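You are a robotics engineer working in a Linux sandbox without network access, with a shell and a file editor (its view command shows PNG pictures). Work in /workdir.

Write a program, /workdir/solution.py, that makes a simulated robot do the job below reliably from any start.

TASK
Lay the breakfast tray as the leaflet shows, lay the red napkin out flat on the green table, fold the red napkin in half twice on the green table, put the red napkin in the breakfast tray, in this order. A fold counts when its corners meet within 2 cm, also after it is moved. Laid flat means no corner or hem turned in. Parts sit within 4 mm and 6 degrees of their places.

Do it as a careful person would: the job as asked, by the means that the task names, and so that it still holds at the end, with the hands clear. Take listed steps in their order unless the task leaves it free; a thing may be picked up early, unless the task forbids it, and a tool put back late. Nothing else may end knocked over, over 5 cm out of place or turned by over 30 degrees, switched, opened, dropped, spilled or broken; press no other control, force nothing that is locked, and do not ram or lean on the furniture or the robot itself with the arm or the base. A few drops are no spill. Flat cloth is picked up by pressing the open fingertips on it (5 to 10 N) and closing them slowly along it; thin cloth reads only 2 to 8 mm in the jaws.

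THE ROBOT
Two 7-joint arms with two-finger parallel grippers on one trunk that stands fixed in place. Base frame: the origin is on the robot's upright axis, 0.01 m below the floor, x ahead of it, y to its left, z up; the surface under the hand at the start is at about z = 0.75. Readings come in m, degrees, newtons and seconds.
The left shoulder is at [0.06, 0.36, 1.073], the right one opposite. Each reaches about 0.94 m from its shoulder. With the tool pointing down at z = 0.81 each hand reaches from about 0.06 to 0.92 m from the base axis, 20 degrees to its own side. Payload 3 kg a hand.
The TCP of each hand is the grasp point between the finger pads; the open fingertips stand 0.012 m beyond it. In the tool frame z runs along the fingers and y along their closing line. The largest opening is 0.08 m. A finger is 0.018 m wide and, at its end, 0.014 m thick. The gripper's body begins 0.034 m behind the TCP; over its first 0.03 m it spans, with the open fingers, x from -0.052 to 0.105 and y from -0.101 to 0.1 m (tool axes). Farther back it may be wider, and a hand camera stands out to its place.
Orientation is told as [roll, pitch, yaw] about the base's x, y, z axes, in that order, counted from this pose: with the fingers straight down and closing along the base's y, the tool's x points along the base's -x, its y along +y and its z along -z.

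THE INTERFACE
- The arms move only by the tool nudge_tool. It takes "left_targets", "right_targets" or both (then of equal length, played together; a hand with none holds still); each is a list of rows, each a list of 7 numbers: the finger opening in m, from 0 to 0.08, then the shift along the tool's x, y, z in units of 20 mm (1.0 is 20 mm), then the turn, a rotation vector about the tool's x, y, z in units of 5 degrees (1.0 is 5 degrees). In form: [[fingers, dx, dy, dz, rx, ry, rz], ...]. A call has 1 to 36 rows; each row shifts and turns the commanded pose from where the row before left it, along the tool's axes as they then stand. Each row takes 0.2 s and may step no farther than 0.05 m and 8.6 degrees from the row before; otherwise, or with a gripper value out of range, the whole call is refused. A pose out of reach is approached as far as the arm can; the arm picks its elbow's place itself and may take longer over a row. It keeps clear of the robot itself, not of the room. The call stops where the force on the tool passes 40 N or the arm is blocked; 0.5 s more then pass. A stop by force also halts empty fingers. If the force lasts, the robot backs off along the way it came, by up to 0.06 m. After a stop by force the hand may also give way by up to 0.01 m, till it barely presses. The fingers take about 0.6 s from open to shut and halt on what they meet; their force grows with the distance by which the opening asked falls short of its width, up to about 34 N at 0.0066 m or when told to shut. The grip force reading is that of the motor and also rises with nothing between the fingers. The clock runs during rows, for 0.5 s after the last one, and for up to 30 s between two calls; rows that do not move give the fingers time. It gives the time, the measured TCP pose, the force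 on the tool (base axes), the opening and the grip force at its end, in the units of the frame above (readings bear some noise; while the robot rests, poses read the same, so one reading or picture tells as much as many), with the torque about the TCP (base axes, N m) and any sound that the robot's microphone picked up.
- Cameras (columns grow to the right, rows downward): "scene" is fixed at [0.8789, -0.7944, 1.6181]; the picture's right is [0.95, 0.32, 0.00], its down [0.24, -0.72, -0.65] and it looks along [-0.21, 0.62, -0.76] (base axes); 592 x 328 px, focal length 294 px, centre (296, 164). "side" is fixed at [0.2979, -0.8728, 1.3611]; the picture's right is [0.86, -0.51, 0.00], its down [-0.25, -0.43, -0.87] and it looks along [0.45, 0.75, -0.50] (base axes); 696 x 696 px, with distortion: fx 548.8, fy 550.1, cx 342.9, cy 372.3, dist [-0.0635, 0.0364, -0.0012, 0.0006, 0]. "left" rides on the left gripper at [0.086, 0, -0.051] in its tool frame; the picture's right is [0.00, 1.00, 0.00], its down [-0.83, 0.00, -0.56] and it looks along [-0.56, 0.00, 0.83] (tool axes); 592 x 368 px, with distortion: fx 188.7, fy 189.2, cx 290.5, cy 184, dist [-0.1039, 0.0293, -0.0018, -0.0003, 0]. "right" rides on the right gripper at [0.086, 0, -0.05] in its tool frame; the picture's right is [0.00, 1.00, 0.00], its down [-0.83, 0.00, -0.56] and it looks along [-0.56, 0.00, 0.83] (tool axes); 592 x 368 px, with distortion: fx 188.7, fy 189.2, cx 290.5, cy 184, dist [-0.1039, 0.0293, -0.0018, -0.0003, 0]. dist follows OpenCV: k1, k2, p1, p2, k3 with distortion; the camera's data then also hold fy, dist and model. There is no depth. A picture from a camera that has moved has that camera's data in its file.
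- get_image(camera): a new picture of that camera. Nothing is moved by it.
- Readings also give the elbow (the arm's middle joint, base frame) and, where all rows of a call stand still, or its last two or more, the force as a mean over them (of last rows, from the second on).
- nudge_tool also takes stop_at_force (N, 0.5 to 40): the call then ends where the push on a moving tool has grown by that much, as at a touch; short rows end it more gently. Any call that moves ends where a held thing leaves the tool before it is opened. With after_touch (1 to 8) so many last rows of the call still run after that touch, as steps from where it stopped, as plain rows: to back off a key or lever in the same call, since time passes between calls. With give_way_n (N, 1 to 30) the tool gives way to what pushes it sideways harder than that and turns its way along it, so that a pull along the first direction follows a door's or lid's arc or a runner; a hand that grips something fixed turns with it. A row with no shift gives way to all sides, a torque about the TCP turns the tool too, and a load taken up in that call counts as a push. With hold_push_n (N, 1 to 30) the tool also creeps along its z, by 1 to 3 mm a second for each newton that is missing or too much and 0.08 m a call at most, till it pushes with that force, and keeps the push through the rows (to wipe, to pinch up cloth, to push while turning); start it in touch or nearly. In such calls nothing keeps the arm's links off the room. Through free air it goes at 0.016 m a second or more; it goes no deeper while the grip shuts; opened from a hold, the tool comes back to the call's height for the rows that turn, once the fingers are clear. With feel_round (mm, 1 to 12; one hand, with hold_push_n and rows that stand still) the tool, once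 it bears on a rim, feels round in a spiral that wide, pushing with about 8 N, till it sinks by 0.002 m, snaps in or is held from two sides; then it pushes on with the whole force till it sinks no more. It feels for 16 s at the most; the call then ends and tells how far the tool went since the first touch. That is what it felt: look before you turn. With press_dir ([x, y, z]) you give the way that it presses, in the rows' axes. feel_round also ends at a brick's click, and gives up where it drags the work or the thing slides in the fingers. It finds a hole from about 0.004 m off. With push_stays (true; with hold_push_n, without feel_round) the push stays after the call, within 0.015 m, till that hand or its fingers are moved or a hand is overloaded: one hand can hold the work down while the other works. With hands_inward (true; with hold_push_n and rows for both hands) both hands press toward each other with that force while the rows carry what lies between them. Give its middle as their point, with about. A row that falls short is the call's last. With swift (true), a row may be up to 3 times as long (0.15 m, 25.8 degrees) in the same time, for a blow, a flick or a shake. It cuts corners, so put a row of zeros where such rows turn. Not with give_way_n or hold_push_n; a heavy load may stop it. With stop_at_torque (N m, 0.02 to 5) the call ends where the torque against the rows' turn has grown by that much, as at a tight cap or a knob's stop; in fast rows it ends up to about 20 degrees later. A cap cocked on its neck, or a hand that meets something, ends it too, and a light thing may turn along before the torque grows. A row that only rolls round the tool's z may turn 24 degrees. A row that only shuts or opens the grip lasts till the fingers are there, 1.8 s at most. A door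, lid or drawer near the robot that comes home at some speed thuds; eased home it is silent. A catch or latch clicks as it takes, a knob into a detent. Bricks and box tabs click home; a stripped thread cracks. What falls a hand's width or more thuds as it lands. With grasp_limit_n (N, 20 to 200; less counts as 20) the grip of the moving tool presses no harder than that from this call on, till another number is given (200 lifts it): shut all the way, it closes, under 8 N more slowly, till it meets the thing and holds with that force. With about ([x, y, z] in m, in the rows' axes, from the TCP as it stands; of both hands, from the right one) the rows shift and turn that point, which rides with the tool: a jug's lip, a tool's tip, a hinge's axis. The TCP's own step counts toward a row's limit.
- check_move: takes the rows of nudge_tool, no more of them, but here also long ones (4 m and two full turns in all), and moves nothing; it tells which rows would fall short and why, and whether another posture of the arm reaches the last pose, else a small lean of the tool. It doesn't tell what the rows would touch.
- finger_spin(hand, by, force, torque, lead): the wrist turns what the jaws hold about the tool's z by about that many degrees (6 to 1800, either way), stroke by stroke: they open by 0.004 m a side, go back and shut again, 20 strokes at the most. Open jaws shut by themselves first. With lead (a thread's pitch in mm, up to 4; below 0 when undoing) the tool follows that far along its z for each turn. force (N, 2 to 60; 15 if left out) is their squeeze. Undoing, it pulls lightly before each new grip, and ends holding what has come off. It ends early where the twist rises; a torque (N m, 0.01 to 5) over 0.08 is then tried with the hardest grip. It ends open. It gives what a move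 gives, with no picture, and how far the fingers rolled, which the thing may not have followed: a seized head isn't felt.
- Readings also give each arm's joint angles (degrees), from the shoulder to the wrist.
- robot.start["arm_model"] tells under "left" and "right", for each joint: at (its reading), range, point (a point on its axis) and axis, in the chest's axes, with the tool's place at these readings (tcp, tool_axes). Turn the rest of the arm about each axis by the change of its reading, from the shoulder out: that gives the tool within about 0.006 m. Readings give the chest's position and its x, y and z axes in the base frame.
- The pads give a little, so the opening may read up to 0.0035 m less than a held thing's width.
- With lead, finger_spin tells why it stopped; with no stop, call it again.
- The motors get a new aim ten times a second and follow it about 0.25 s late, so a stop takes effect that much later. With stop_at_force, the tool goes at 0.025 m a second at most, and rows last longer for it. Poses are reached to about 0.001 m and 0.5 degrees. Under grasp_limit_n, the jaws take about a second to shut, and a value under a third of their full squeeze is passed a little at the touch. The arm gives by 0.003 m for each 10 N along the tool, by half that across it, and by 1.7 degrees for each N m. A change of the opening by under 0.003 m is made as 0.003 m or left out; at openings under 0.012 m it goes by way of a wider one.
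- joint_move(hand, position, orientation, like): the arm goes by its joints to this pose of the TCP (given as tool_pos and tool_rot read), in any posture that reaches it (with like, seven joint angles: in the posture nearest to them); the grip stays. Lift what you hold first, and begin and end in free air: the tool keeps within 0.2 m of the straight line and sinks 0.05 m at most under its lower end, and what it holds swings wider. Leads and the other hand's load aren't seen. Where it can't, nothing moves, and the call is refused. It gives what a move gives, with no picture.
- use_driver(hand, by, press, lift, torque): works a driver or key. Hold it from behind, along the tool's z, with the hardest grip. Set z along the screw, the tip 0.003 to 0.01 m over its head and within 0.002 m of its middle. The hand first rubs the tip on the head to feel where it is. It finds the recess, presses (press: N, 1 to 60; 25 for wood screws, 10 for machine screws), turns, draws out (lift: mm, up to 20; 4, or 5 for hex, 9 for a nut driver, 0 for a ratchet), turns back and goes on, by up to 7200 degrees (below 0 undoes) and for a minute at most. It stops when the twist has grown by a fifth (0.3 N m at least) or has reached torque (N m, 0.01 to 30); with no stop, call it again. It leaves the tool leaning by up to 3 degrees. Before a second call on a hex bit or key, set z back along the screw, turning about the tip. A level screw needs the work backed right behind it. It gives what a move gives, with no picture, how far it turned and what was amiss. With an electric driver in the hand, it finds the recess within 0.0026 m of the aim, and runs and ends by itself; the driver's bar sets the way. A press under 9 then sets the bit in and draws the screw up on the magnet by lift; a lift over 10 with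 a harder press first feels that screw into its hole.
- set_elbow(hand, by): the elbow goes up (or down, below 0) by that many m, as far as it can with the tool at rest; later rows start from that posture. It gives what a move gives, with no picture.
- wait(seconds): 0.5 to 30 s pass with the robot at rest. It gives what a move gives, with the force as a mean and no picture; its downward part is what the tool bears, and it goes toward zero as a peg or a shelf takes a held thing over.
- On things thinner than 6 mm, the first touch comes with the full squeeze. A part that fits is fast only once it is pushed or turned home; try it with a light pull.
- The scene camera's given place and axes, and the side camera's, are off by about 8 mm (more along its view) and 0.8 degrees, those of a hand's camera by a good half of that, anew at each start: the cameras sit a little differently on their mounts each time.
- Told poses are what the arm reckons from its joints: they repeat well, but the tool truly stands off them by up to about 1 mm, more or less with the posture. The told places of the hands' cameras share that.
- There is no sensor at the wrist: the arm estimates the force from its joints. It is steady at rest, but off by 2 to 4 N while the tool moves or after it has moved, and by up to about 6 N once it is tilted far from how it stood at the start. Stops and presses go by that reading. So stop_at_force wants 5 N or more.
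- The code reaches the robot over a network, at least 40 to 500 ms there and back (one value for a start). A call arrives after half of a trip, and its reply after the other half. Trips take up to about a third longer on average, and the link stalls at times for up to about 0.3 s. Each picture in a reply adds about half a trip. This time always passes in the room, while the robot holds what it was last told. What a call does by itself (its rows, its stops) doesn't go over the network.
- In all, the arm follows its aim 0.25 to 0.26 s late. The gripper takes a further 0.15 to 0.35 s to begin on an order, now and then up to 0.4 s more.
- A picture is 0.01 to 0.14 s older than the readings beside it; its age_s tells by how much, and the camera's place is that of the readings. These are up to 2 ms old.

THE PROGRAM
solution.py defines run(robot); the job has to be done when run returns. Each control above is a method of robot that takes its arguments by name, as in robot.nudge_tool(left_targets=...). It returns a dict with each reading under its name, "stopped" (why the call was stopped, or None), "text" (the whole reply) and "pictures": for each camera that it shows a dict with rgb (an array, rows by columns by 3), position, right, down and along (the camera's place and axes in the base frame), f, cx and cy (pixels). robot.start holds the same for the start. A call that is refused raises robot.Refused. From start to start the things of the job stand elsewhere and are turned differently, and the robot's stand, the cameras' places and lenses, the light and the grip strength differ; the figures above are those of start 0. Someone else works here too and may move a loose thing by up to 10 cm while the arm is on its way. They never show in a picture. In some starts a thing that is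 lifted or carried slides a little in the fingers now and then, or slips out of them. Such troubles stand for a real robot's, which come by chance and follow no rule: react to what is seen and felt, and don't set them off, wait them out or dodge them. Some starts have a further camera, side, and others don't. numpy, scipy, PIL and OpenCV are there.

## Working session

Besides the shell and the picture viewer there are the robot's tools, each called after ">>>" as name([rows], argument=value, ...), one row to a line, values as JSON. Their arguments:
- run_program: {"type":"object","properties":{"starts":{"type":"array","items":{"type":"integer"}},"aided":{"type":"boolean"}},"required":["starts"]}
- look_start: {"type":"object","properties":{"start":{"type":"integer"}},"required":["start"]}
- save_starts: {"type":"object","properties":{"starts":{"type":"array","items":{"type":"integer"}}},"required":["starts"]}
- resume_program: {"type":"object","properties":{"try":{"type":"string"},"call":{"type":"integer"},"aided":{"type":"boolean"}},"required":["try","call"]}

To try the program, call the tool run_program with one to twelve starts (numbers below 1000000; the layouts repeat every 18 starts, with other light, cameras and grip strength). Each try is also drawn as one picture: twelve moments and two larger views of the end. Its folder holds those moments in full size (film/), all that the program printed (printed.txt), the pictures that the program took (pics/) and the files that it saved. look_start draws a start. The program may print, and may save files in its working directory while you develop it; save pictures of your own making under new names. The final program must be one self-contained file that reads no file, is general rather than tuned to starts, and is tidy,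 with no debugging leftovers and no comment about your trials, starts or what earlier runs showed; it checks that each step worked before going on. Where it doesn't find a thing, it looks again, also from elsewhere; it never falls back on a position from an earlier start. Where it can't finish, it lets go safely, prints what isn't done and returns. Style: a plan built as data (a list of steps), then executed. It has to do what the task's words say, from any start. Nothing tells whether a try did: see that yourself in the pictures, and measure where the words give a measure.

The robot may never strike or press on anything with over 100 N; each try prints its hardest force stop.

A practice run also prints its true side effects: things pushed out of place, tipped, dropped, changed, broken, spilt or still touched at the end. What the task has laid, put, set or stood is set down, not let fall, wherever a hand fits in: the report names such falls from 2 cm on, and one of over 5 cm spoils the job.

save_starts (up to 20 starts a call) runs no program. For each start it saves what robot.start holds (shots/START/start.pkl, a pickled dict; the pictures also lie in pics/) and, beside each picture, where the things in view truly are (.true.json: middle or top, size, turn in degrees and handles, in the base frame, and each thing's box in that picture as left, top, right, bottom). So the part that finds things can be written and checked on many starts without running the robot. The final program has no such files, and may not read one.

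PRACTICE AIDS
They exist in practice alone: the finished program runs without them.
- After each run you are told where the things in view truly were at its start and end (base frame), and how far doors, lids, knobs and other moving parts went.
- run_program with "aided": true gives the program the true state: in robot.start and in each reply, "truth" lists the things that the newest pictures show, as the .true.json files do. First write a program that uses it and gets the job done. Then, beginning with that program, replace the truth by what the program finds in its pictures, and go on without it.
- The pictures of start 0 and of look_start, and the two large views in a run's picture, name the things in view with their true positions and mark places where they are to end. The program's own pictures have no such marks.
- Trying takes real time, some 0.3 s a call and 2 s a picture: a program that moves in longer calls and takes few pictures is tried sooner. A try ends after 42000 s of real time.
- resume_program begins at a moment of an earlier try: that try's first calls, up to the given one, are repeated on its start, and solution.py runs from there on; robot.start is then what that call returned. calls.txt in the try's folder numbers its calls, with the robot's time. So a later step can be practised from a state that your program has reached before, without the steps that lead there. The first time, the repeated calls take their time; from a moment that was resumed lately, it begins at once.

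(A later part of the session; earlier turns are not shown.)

```bash
cd /workdir && cat src/10_base.py src/80_cloth.py src/95_plan.py
```

```text
"""Lay the breakfast tray, then spread the napkin, fold it twice and put it in the tray.

The job is the list PLAN at the end of this file. Lengths are in metres and angles in degrees.
A tool pose is [x, y, z, roll, pitch, yaw] as the robot reads it; a frame is a 4 x 4 matrix.
"""
from collections import namedtuple
from contextlib import suppress
from copy import copy
from itertools import islice, product

import cv2
import numpy as np
from scipy import ndimage
from scipy.optimize import least_squares
from scipy.spatial.distance import cdist
from scipy.spatial.transform import Rotation

HANDS = ("left", "right")
UP = np.array([0.0, 0.0, 1.0])


class Setback(Exception):
    """An attempt did not work out; the step may be tried again."""


class Undone(Setback):
    """The napkin has to be laid out afresh."""


# ---------------------------------------------------------------- geometry

def norm(v):
    return np.linalg.norm(v, axis=-1)


def unit(v):
    return v / np.maximum(norm(v), 1e-12)[..., None]


def heading(angle):
    """The level unit vector that points that many degrees left of the base's x."""
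    return np.array([np.cos(np.radians(angle)), np.sin(np.radians(angle)), 0.0])


def bearing(v):
    return np.degrees(np.arctan2(v[1], v[0]))


def wrapped(angle, middle=0.0, period=360.0):
    return (angle - middle + period / 2) % period - period / 2 + middle


def angle_between(a, b):
    return np.degrees(np.arccos(np.clip(np.sum(unit(a) * unit(b), -1), -1, 1)))


def frame(rotation, origin):
    result = np.eye(4)
    result[:3, :3], result[:3, 3] = rotation, origin
    return result


def level_frame(origin, yaw=0.0, tilt=0.0):
    """A frame whose z leans by tilt toward the heading yaw."""
    return frame(Rotation.from_euler("yz", [tilt, yaw], degrees=True).as_matrix(), origin)


def shifted(start, by):
    """The frame moved by by[:3] and turned about its own origin by the rotation vector by[3:]."""
    turn = cv2.Rodrigues(np.radians(np.asarray(by[3:6], float)))[0]
    return frame(turn @ start[:3, :3], start[:3, 3] + by[:3])


def inverse(f):
    return frame(f[:3, :3].T, -f[:3, :3].T @ f[:3, 3])


def placed(f, points):
    return np.asarray(points, float) @ f[:3, :3].T + f[:3, 3]


def pose(position, yaw=0.0, lean=0.0, roll=0.0):
    """A tool pose. A positive lean tips the hand about its closing line, camera side up."""
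    return np.array([*position, roll, lean, yaw], float)


def raised(p, by):
    result = np.array(p, float)
    result[2] += by
    return result


def at_height(p, z):
    return raised(p, z - p[2])


POINTING_DOWN = np.diag([-1.0, 1.0, -1.0])


def tool_frame(p):
    return frame(Rotation.from_euler("xyz", p[3:], degrees=True).as_matrix() @ POINTING_DOWN, p[:3])


def tool_pose(f):
    return np.r_[f[:3, 3], Rotation.from_matrix(f[:3, :3] @ POINTING_DOWN).as_euler("xyz", degrees=True)]


def tipped(p, toward, angle):
    """The tool pose with its fingers swung by this angle from straight down toward a level direction."""
    return tool_pose(shifted(tool_frame(p), np.r_[0, 0, 0, angle * unit(np.cross(toward, UP))]))


def carried(p, motion):
    """The tool pose after a level motion, given as a frame."""
    return np.r_[placed(motion, p[:3]), p[3:5], p[5] + bearing(motion[:, 0])]


def box(xs, ys, zs, spacing=1.0):
    """A lattice of points that fills the box with these ranges."""
    axes = [np.linspace(a, b, int(abs(b - a) / spacing) + 2) for a, b in (xs, ys, zs)]
    return np.array(list(product(*axes)))


def circle(radius, z, count):
    """Points and counter-clockwise tangents of a level circle round the z axis."""
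    a = np.linspace(0, 2 * np.pi, count, endpoint=False)
    return (np.c_[radius * np.cos(a), radius * np.sin(a), np.full(count, z)],
            np.c_[-np.sin(a), np.cos(a), np.zeros(count)])


# ---------------------------------------------------------------- seeing the napkin

NAPKIN, DIAGONAL = 0.368, 0.52
EDGE_STEP = 0.002
SQUARE_ENOUGH = 0.3

# A corner's sides are the directions in which the outline leaves it: onward and backward.
# Its squareness, from 0 to 1, is how much it looks like one of the napkin's own corners lying flat.
Corner = namedtuple("Corner", "point sides squareness")
# A quadrangle's corners are front left, back left, back right and front right; each side follows its corner.
# Its tips are the outline's farthest points toward them, and the outline strays that far from its sides.
Quadrangle = namedtuple("Quadrangle", "corners sides tips stray")


def line_through(points):
    middle = points.mean(axis=0)
    direction = np.linalg.svd(points - middle, full_matrices=False)[2][0]
    return middle, direction * np.sign(direction @ (points[-1] - points[0]))


def crossing(first, second):
    """Where two lines meet, each a point and a direction."""
    (a, along_a), (b, along_b) = first, second
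    return a + along_a * np.linalg.lstsq(np.c_[along_a, -along_b], b - a, rcond=None)[0][0]


class Sheet:
    """The napkin's outline as it shows from above."""

    def __init__(self, bench, views):
        surface = shifted(bench.table, [0, 0, 0.002, 0, 0, 0])
        self.views = views
        self.chart = chart = Chart(views, surface, bench.table_half + 0.05, 0.002)
        red = chart.opened(chart.closest["red"] & ~chart.bare, 0.002)
        blurred = chart.closest["wood"] & (chart.distance_to(chart.bare) < 0.007) & (chart.distance_to(red) < 0.007)
        found = patches(ndimage.binary_fill_holes(~chart.opened(~(red | blurred), 0.004)))
        if not found or found[0].sum() * chart.cell ** 2 < 0.05 * NAPKIN ** 2:
            raise Setback("the napkin is nowhere to be seen")
        self.mask = found[0]
        self.openness = self.mask.sum() * (chart.cell / NAPKIN) ** 2
        self.middle = at_height(chart.points[self.mask].mean(axis=0), bench.top)
        self.edge = self.sharpened(self.traced())
        self.depth = chart.depth_in(self.mask)
        shade = np.log(chart.rgb[..., 0] + 10)
        self.creases = abs(cv2.GaussianBlur(shade, (0, 0), 1) - cv2.GaussianBlur(shade, (0, 0), 2))
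        angles = angle_between(*(np.roll(self.edge, k, axis=0) - self.edge for k in (14, -14)))
        peaks = (angles == ndimage.minimum_filter1d(angles, 21, mode="wrap")) & (angles < 150)
        corners = [self.corner_at(k) for k in np.flatnonzero(peaks)]
        self.corners = [c for c in corners if np.cross(*c.sides)[2] > 0]

    def traced(self):
        """Evenly spaced points counter-clockwise round the mask."""
        cells = cv2.findContours(self.mask.astype(np.uint8), cv2.RETR_EXTERNAL, cv2.CHAIN_APPROX_NONE)[0][0]
        loop = ndimage.gaussian_filter1d(self.chart.point(cells[:, 0, ::-1]), 1, axis=0, mode="wrap")
        run = np.r_[0, np.cumsum(norm(np.diff(loop, axis=0)))]
        return np.array([np.interp(np.arange(0, run[-1], EDGE_STEP), run, c) for c in loop.T]).T

    def sharpened(self, edge):
        """The outline moved to where the colour is midway between the napkin's and that of the ground."""
        out = np.cross(unit(np.roll(edge, -2, axis=0) - np.roll(edge, 2, axis=0)), UP)
        across = edge[:, None] + out[:, None] * np.linspace(-0.0075, 0.0075, 16)[:, None]
        r, g, _ = sample(self.chart.rgb, self.chart.cells(across)[..., ::-1]).T
        redness = (r - g) / (r + g + 10)
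        share = np.clip((redness - redness[-1] + 0.005) / (abs(redness[0] - redness[-1]) + 0.01), 0, 1)
        return edge + out * 0.016 * (share.mean(axis=0)[:, None] - 0.5)

    def corner_at(self, k):
        """The corner at this point of the outline, judged near its tip and, as that may be bent, farther off."""
        near = (norm(self.chart.points - self.edge[k]) < 0.08) & (self.depth > 0.009)
        roughness = max(np.percentile(self.creases[near], 95) - 0.015, 0) if near.any() else 0.1
        readings = []
        for first, last, trust in ((4, 24, 1.0), (18, 42, 0.75)):
            runs = [self.edge[(k + way * np.arange(first, last)) % len(self.edge)] for way in (1, -1)]
            lines = [line_through(run) for run in runs]
            meeting, sides = crossing(*lines), np.array([along for _, along in lines])
            waviness = max(norm(np.cross(run - middle, along)).max() for run, (middle, along) in zip(runs, lines))
            flaws = [(angle_between(*sides) - 90) / 18, norm(meeting - self.edge[k]) / (first * EDGE_STEP),
                     waviness / 0.006, roughness / 0.025]
            squareness = trust * np.exp(-norm(flaws) ** 2)
            if squareness > SQUARE_ENOUGH or not readings:
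                readings.append(Corner(meeting if squareness > SQUARE_ENOUGH else self.edge[k], sides, squareness))
        return max(readings, key=lambda corner: corner.squareness)

    def quadrangle(self, facing):
        """The four-sided figure closest to the outline, with its front about toward this heading."""
        rough, _ = self.chart.rectangle(self.mask)
        rough = level_frame(rough[:3, 3], wrapped(bearing(rough[:, 0]), facing, 90))
        tips = [(placed(inverse(rough), self.edge) @ heading(way)).argmax() for way in (45, 135, 225, 315)]
        starts, ends, strays = [], [], []
        for first, last in zip(tips, np.roll(tips, -1)):
            side = np.roll(self.edge, -first, axis=0)[8:max((last - first) % len(self.edge) - 8, 12)]
            middle, along = line_through(side)
            out = np.cross(along, UP)
            offsets = (side - middle) @ out
            starts.append((middle + out * np.median(offsets[:20]), along))
            ends.append((middle + out * np.median(offsets[-20:]), along))
            strays.append(abs(offsets).max())
        corners = np.array([crossing(starts[k], ends[k - 1]) for k in range(4)])
        return Quadrangle(corners, norm(np.roll(corners, -1, axis=0) - corners), self.edge[tips],
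                          max(*strays, *cdist(corners, self.edge).min(axis=1)))

    def pinch_site(self, point, yaw, gap):
        """The place nearest to the point where both open fingertips stand on the cloth, or None."""
        sites = point + square_of_shifts(0.09, 0.002)
        footprint = box((-0.011, 0.011), (-gap / 2 - 0.013, gap / 2 + 0.013), (0, 0), 0.05)[::2]
        depths = self.chart.read(self.depth, sites[:, None] + placed(level_frame([0, 0, 0], yaw), footprint))
        sites = sites[depths.min(axis=1) > 0.003]
        return sites[norm(sites - point).argmin()] if len(sites) else None


def is_rectangle(quadrangle, length, width, tolerance):
    return quadrangle.stray < tolerance and abs(quadrangle.sides - [length, width] * 2).max() < 1.5 * tolerance


def look_at_napkin(bench):
    """Look down from both sides on where the napkin was last; if it isn't there, find it and look again."""
    arms = bench.arms
    arms.gap.update(dict.fromkeys(HANDS, OPEN))
    yaw = bearing(bench.table[:, 0])
    for _ in range(3):
        if bench.napkin is None:
            views = [view for standpoint in STANDPOINTS[0] for view in bench.look_from_above(*standpoint)]
            bench.napkin = Sheet(bench, views).middle
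        expected, bench.napkin = bench.napkin, None
        above = np.r_[np.clip(expected[:2], (0.4, -0.13), (0.66, 0.16)), bench.top + 0.36]
        bench.travel({hand: bench.reaching(hand, above + 0.19 * side * heading(yaw + 90), yaw - 90 * side)
                      for hand, side in SIDE.items()})
        sheet = Sheet(bench, [arms.look(hand) for hand in HANDS])
        bench.napkin = sheet.middle
        if norm(sheet.middle - expected) < 0.12:
            return sheet
    raise Setback("the napkin does not stay where it is")


# ---------------------------------------------------------------- the plan

Step = namedtuple("Step", "name action arguments attempts")

PLAN = [
    Step("find the table and the tray", Bench.get_bearings, (), 3),
    Step("stand the juice glass in the tray", lay_part, (GLASS, 0), 10),
    Step("stand the egg cup in the tray", lay_part, (CUP, 1), 10),
    Step("stand the honey jar in the tray", lay_part, (JAR, 2), 10),
    Step("stand the salt shaker in the tray", lay_part, (SHAKER, 3), 10),
    Step("set the egg in its cup", lay_part, (EGG, CUP), 10),
    Step("chart the cleared table", Bench.survey, (STANDPOINTS[0],), 3),
    Step("lay the napkin out flat", spread_napkin, (), 60),
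    Step("fold the napkin in half", fold_napkin, (FIRST_FOLD,), 20),
    Step("fold the napkin in half again", fold_napkin, (SECOND_FOLD,), 16),
    Step("put the napkin in the tray", put_napkin_in_tray, (), 12),
]


def free_hands(bench):
    """Set down whatever the hands still hold, open them and raise them clear."""
    arms = bench.arms
    if bench.table is None:
        return
    arms.rest(1.0)
    holding = [hand for hand in HANDS if arms.gap[hand] == 0 and arms.opening(hand) > 0.001]
    if holding and bench.napkin is not None:
        middle = np.mean([arms.aim[hand][:3] for hand in holding], axis=0)
        if middle[2] > bench.top + OVER_THINGS:
            arms.follow({hand: [arms.aim[hand] + np.r_[(bench.napkin - middle)[:2], 0, 0, 0, 0]] for hand in holding}, 0.1)
    if holding:
        arms.follow({hand: [at_height(arms.aim[hand], min(arms.aim[hand][2], bench.top + 0.04))] for hand in holding},
                    0.025, stop_at_force=8)
    shut = [hand for hand in HANDS if arms.gap[hand] == 0]
    if shut:
        arms.jaws({hand: min(arms.opening(hand) + 0.025, OPEN) for hand in shut}, 3)
    arms.follow({hand: [bench.aloft(hand, arms.aim[hand], OVER_THINGS)] for hand in HANDS}, 0.1)


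def run(robot):
    bench = Bench(robot)
    attempts, current = [0] * len(PLAN), 0
    while current < len(PLAN) and attempts[current] < PLAN[current].attempts:
        step = PLAN[current]
        attempts[current] += 1
        try:
            step.action(bench, *step.arguments)
            current += 1
        except (Setback, robot.Refused) as trouble:
            print(f"{step.name}: {trouble}")
            free_hands(bench)
            if isinstance(trouble, Undone):
                current = [step.action for step in PLAN].index(spread_napkin)
    if bench.table is not None:
        bench.arms.follow({hand: bench.route(hand, bench.parked(hand), OVER_THINGS) for hand in HANDS}, 0.24)
    for step in PLAN[current:]:
        print("not done:", step.name)
```

```bash
cd /workdir && cat src/85_lift.py
```

```text
# ---------------------------------------------------------------- holding the napkin

# How far from its shoulder a hand works: high over the table, down on it, and there with room to spare.
HIGH_RANGE, LOW_RANGE, EASY_RANGE = (0.27, 0.88), (0.38, 0.82), (0.39, 0.78)
ARMS_APART = 0.018
CLOTH_READS = (0.001, 0.02)
SPLAY = 0.02
PINCH_PUSH, RESTING_PUSH = 9, 5

# A pinch's pose is that of the open fingers on the cloth. As they shut, the one on the tool's
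# +y or -y side may keep its place: then still is 1 or -1, else 0.
Pinch = namedtuple("Pinch", "pose gap still")
# How cloth is laid down: how long and wide it lies, how far the hands go while it sinks, how high they end,
# and how they are to stand about its middle when they take it next.
Drape = namedtuple("Drape", "length width run height next_stance")


def face_to_face(distance, yaw):
    """The stance of two hands that face each other, the left one with this yaw."""
    return {hand: pose(-side * distance / 2 * heading(yaw), yaw + 90 - 90 * side) for hand, side in SIDE.items()}


def find_lanes(bench, stance, drape, facings):
    """Places to end a lay in, each after how tight it is there for the cloth and for hands that stand like this.

    The roomiest come first; above a tightness of 1, something hardly fits.
    """
    def off(mask):
        distances = -chart.depth_in(mask)
        return lambda points: chart.read(distances, points, 1)

    def on_table(points):
        return 1.5 * (bench.table_half - 0.025 - abs(placed(inverse(bench.table), points)[:, :2])).min(axis=1)

    def least(margin, offsets):
        return np.min([margin(ends + offset) for offset in offsets], axis=0)

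    chart = bench.chart
    bench.note_heights()
    off_things, off_tall_things = off(bench.heights[0] > 0.003), off(bench.heights[0] > 0.03)
    off_loose_things = off((bench.fixed > 0) & (chart.distance_to(bench.on_tray | bench.tall) > 0.03))
    ends = chart.points[::3, ::3].reshape(-1, 3)
    lanes = []
    for facing in facings:
        lane, forward = level_frame([0, 0, 0], facing), level_frame([0, 0, 0], wrapped(facing, 0, 180))
        across = (-drape.width / 2, drape.width / 2)
        lying, swept = (placed(lane, box((0.015 - length, 0.015), across, (0, 0), 0.03)[::2])
                        for length in (drape.length, drape.run + 0.03))
        margins = [least(on_table, lying), least(off_things, lying) - 0.01, least(off_loose_things, swept) - 0.025,
                   least(off_tall_things, swept) + 0.02]
        stations = [(stance, 0, LOW_RANGE, 0.02), (stance, drape.run, HIGH_RANGE, 0.08),
                    (drape.next_stance, drape.length / 2 - 0.015, EASY_RANGE, 0.01)]
        for (poses, back, (near, far), leeway), hand in product(stations, HANDS):
            if hand in poses:
                tool = level_frame(-back * heading(facing)) @ forward @ tool_frame(poses[hand])
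                stretch = norm((ends + tool[:3, 3] - bench.arms.shoulder[hand])[:, :2])
                body = placed(tool, HAND_BODY[::7])
                margins += [stretch - near, 1.5 * (far - stretch), least(off_tall_things, body) + leeway,
                            2 * least(bench.before_wall, body) - 0.02]
        tightness = np.exp(-np.array(margins) / 0.015).sum(axis=0)
        tightness += 6 * (ends[:, 1] - drape.length / 2 * lane[1, 0]) ** 2
        for _ in range(3):
            end = ends[tightness.argmin()]
            lanes.append((tightness.min(), np.r_[end[:2], drape.height, facing]))
            tightness[norm(ends - end) < 0.025] = np.inf
    return sorted(lanes, key=lambda option: option[0])


def ways_to_lay(bench, stance, drape, facings):
    """Lanes with their drapes, the best first. A long run is worth some tightness: it opens curled corners."""
    drapes = [(cost, drape._replace(run=drape.length + more)) for cost, more in ((0, 0.13), (0.5, 0.08), (1.5, 0.03))]
    options = [(tightness + cost, lane, drape) for cost, drape in drapes
               for tightness, lane in find_lanes(bench, stance, drape, facings)]
    return [option[1:] for option in sorted(options, key=lambda option: option[0])]


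def behind(place, back, height):
    return np.r_[place[:2] - back * heading(place[3])[:2], height, place[3]]


def descent(lane, drape):
    """The places that the hands pass as they lay cloth down in this lane."""
    return [behind(lane, drape.run, drape.length + 0.025), behind(lane, drape.run - 0.01, drape.length + 0.003),
            behind(lane, drape.length - 0.03, drape.length - 0.04), behind(lane, 0.02, drape.height + 0.005), lane]


class Lift:
    """Pinches that are led as one. A place tells where their middle is: [x, y, height, heading]."""

    def __init__(self, bench, pinches, facing):
        self.bench, self.arms, self.pinches = bench, bench.arms, pinches
        poses = {hand: p + np.r_[still * gap / 2 * heading(p[5] + 90), 0, 0, 0]
                 for hand, (p, gap, still) in pinches.items()}
        middle = np.mean([p[:3] for p in poses.values()], axis=0)
        self.place = np.r_[middle - UP * bench.top, facing]
        self.offsets = {hand: carried(p, inverse(level_frame(middle, facing))) for hand, p in poses.items()}
        self.way_in = {hand: [raised(pinch.pose, 0.1), pinch.pose] for hand, pinch in pinches.items()}

    def stance(self):
        """The hands' poses about their middle when they stand side by side."""
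        about_turn = level_frame([0, 0, 0], self.place[3] - wrapped(self.place[3], 0, 180))
        return {hand: carried(p, about_turn) for hand, p in self.offsets.items()}

    def poses(self, place):
        motion = level_frame(place[:3] + UP * self.bench.top, place[3])
        poses = {hand: carried(p, motion) for hand, p in self.offsets.items()}
        return {hand: self.bench.reaching(hand, p[:3], p[5]) for hand, p in poses.items()}

    def paths(self, *places):
        stops = [self.place, *places]
        passed = [self.poses(place) for a, b in zip(stops, stops[1:])
                  for place in np.linspace(a, b, int(max(norm((b - a)[:3]) / 0.1, abs(b - a)[3] / 12)) + 2)[1:]]
        return {hand: [poses[hand] for poses in passed] for hand in self.offsets}

    def lead(self, *places, speed=0.12, **options):
        self.arms.move(self.paths(*places), speed, **options)
        self.place = places[-1]

    def fits(self, *places):
        """Whether the hands have room and the arms keep clear of each other on the way through these places."""
        paths = self.paths(*places)
        passed = [dict(zip(paths, poses)) for poses in zip(*paths.values())]
        return (all(self.bench.room(hand, p) > -0.008 for poses in passed for hand, p in poses.items())
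                and all(len(poses) == 1 or self.arms.gap_between(poses) > ARMS_APART for poses in passed))

    def can_pass(self, *places):
        """Whether the robot, too, finds that way possible from the posture that it has now."""
        return self.fits(*places) and self.arms.can_follow({hand: self.way_in[hand] + path
                                                            for hand, path in self.paths(*places).items()})

    def look_closely(self, sheet):
        """The napkin's outline, measured better from not far above the pinches."""
        self.bench.travel({hand: raised(pinch.pose, 0.15) for hand, pinch in self.pinches.items()})
        return Sheet(self.bench, sheet.views + [self.arms.look(hand) for hand in self.pinches])

    def touch_down(self):
        self.arms.follow({hand: [at_height(self.arms.aim[hand], self.bench.top + FINGERTIP + 0.005)]
                          for hand in self.pinches}, 0.025, stop_at_force=7)

    def get_ready(self, posture):
        """High above the table, turn the hands as the pinches need them and park an idle one.

        Close to its shoulder, an arm presses steadily only with the elbow out.
        """
        bench, arms = self.bench, self.arms
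        arms.move({hand: [bench.reaching(hand, arms.aim[hand][:3], self.pinches[hand].pose[5])
                          if hand in self.pinches else bench.parked(hand)] for hand in HANDS})
        for hand, pinch in self.pinches.items():
            arms.set_elbow(hand, posture if norm(arms.outward(hand, pinch.pose)) > 0.42 else ELBOW_OUT)

    def approach(self):
        """Set the open fingertips on the cloth."""
        self.arms.gap.update({hand: pinch.gap for hand, pinch in self.pinches.items()})
        self.bench.travel({hand: raised(pinch.pose, 0.04) for hand, pinch in self.pinches.items()})
        self.touch_down()

    def press_and_slide(self, motions):
        """Set the fingertips on the cloth and take it along as each hand makes its level motion."""
        arms = self.arms
        self.approach()
        self.slide_fingers({hand: arms.gap[hand] for hand in motions}, 1, 5, hold_push_n=RESTING_PUSH)
        arms.follow({hand: [carried(arms.aim[hand], motion)] for hand, motion in motions.items()}, 0.035,
                    hold_push_n=RESTING_PUSH)
        self.withdraw()

    def slide_fingers(self, gaps, rows, pause, **options):
        """Bring the pressing fingertips to these openings; those that are to keep their place do so."""
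        slides = {hand: pinch.still * (self.arms.gap[hand] - gaps[hand]) / 2 for hand, pinch in self.pinches.items()}
        self.arms.jaws(gaps, rows, pause, slides, **options)

    def close(self, push):
        self.slide_fingers(dict.fromkeys(self.pinches, 0.0), 12, 7, hold_push_n=push, grasp_limit_n=SQUEEZE)
        self.arms.follow({hand: [raised(self.arms.aim[hand], 0.008)] for hand in self.pinches}, 0.02)

    def take(self, push=PINCH_PUSH):
        """Press the open fingertips on the cloth, close them slowly along it and make sure that they hold it."""
        bench = self.bench
        earlier, bench.tried = bench.tried, bench.tried + [pinch.pose for pinch in self.pinches.values()]
        self.approach()
        self.close(push)
        self.way_in = {hand: [] for hand in self.pinches}
        missed = [pinch.pose for hand, pinch in self.pinches.items()
                  if not CLOTH_READS[0] < self.arms.opening(hand) < CLOTH_READS[1]]
        if missed:
            bench.tried = earlier + missed
            self.unpinch()
            self.withdraw()
            raise Setback("the fingers did not catch the napkin")

    def check(self):
        if min(self.arms.opening(hand) for hand in self.pinches) < CLOTH_READS[0]:
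            raise Setback("the napkin slipped from the fingers")

    def shake(self, stroke):
        arms = self.arms
        arms.move({hand: [arms.aim[hand] + np.r_[stroke, 0, 0, 0], arms.aim[hand]] * 2 for hand in self.pinches},
                  0.74, swift=True)
        arms.rest(0.7)
        arms.aim.update({hand: arms.measured(hand) for hand in self.pinches})

    def span(self):
        return norm((self.offsets["left"] - self.offsets["right"])[:2])

    def set_apart(self, span):
        for p in self.offsets.values():
            p[:2] = 0, np.sign(p[1]) * span / 2

    def toe_out(self, angle):
        for p in self.offsets.values():
            p[5] += np.sign(p[1]) * angle

    def stretch(self):
        """Move the hands apart till the cloth between them is taut, then ease it a little."""
        least = self.span()
        self.set_apart(max(least, 0.4))
        self.arms.follow(self.paths(self.place), 0.008, stop_at_force=5)
        self.set_apart(max(least, norm((self.arms.measured("left") - self.arms.measured("right"))[:3]) - 0.012))
        self.lead(self.place)

    def lay(self, lane, drape, speed):
        """Let the hanging hem graze the table, then sink while going ahead, so that the cloth trails out flat."""
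        start, *onward = descent(lane, drape)
        self.bench.napkin = at_height(behind(lane, drape.length / 2, 0)[:3], self.bench.top)
        self.lead(start, speed=0.2)
        self.arms.rest(1.5)
        self.lead(*onward, speed=speed)

    def unpinch(self):
        """Loosen the fingers, then open them while they press, which smooths their pleat out."""
        self.touch_down()
        self.arms.jaws(dict.fromkeys(self.pinches, 0.012), 2)
        self.slide_fingers({hand: pinch.gap for hand, pinch in self.pinches.items()}, 10, 5, hold_push_n=RESTING_PUSH)

    def let_go_of_hem(self):
        """Land moving back and inward, which splays the drooping corners; then open, and draw the slack out."""
        spare = self.arms.gap_between(self.poses(self.place)) - 0.015
        self.set_apart(self.span() - np.clip(spare, 0, 2 * SPLAY))
        self.lead(behind(self.place, SPLAY, FINGERTIP + 0.01), speed=0.05)
        self.unpinch()
        lane = level_frame([0, 0, 0], self.place[3])
        pulls = {hand: placed(lane, [2 * SPLAY, np.sign(p[1]) * SPLAY, 0]) for hand, p in self.offsets.items()}
        self.arms.follow({hand: [self.arms.aim[hand] + np.r_[pull, 0, 0, 0]] for hand, pull in pulls.items()}, 0.03,
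                         hold_push_n=RESTING_PUSH)

    def push_over(self):
        """Open the fingers and lay the ridge that stood between them over to the front."""
        self.arms.jaws(dict.fromkeys(self.pinches, 0.03), 3)
        self.arms.follow(self.paths(behind(self.place, -0.04, 0.03)), 0.06)
        self.withdraw()

    def withdraw(self):
        self.arms.follow({hand: [raised(self.arms.aim[hand], 0.06)] for hand in self.pinches}, 0.08)
```

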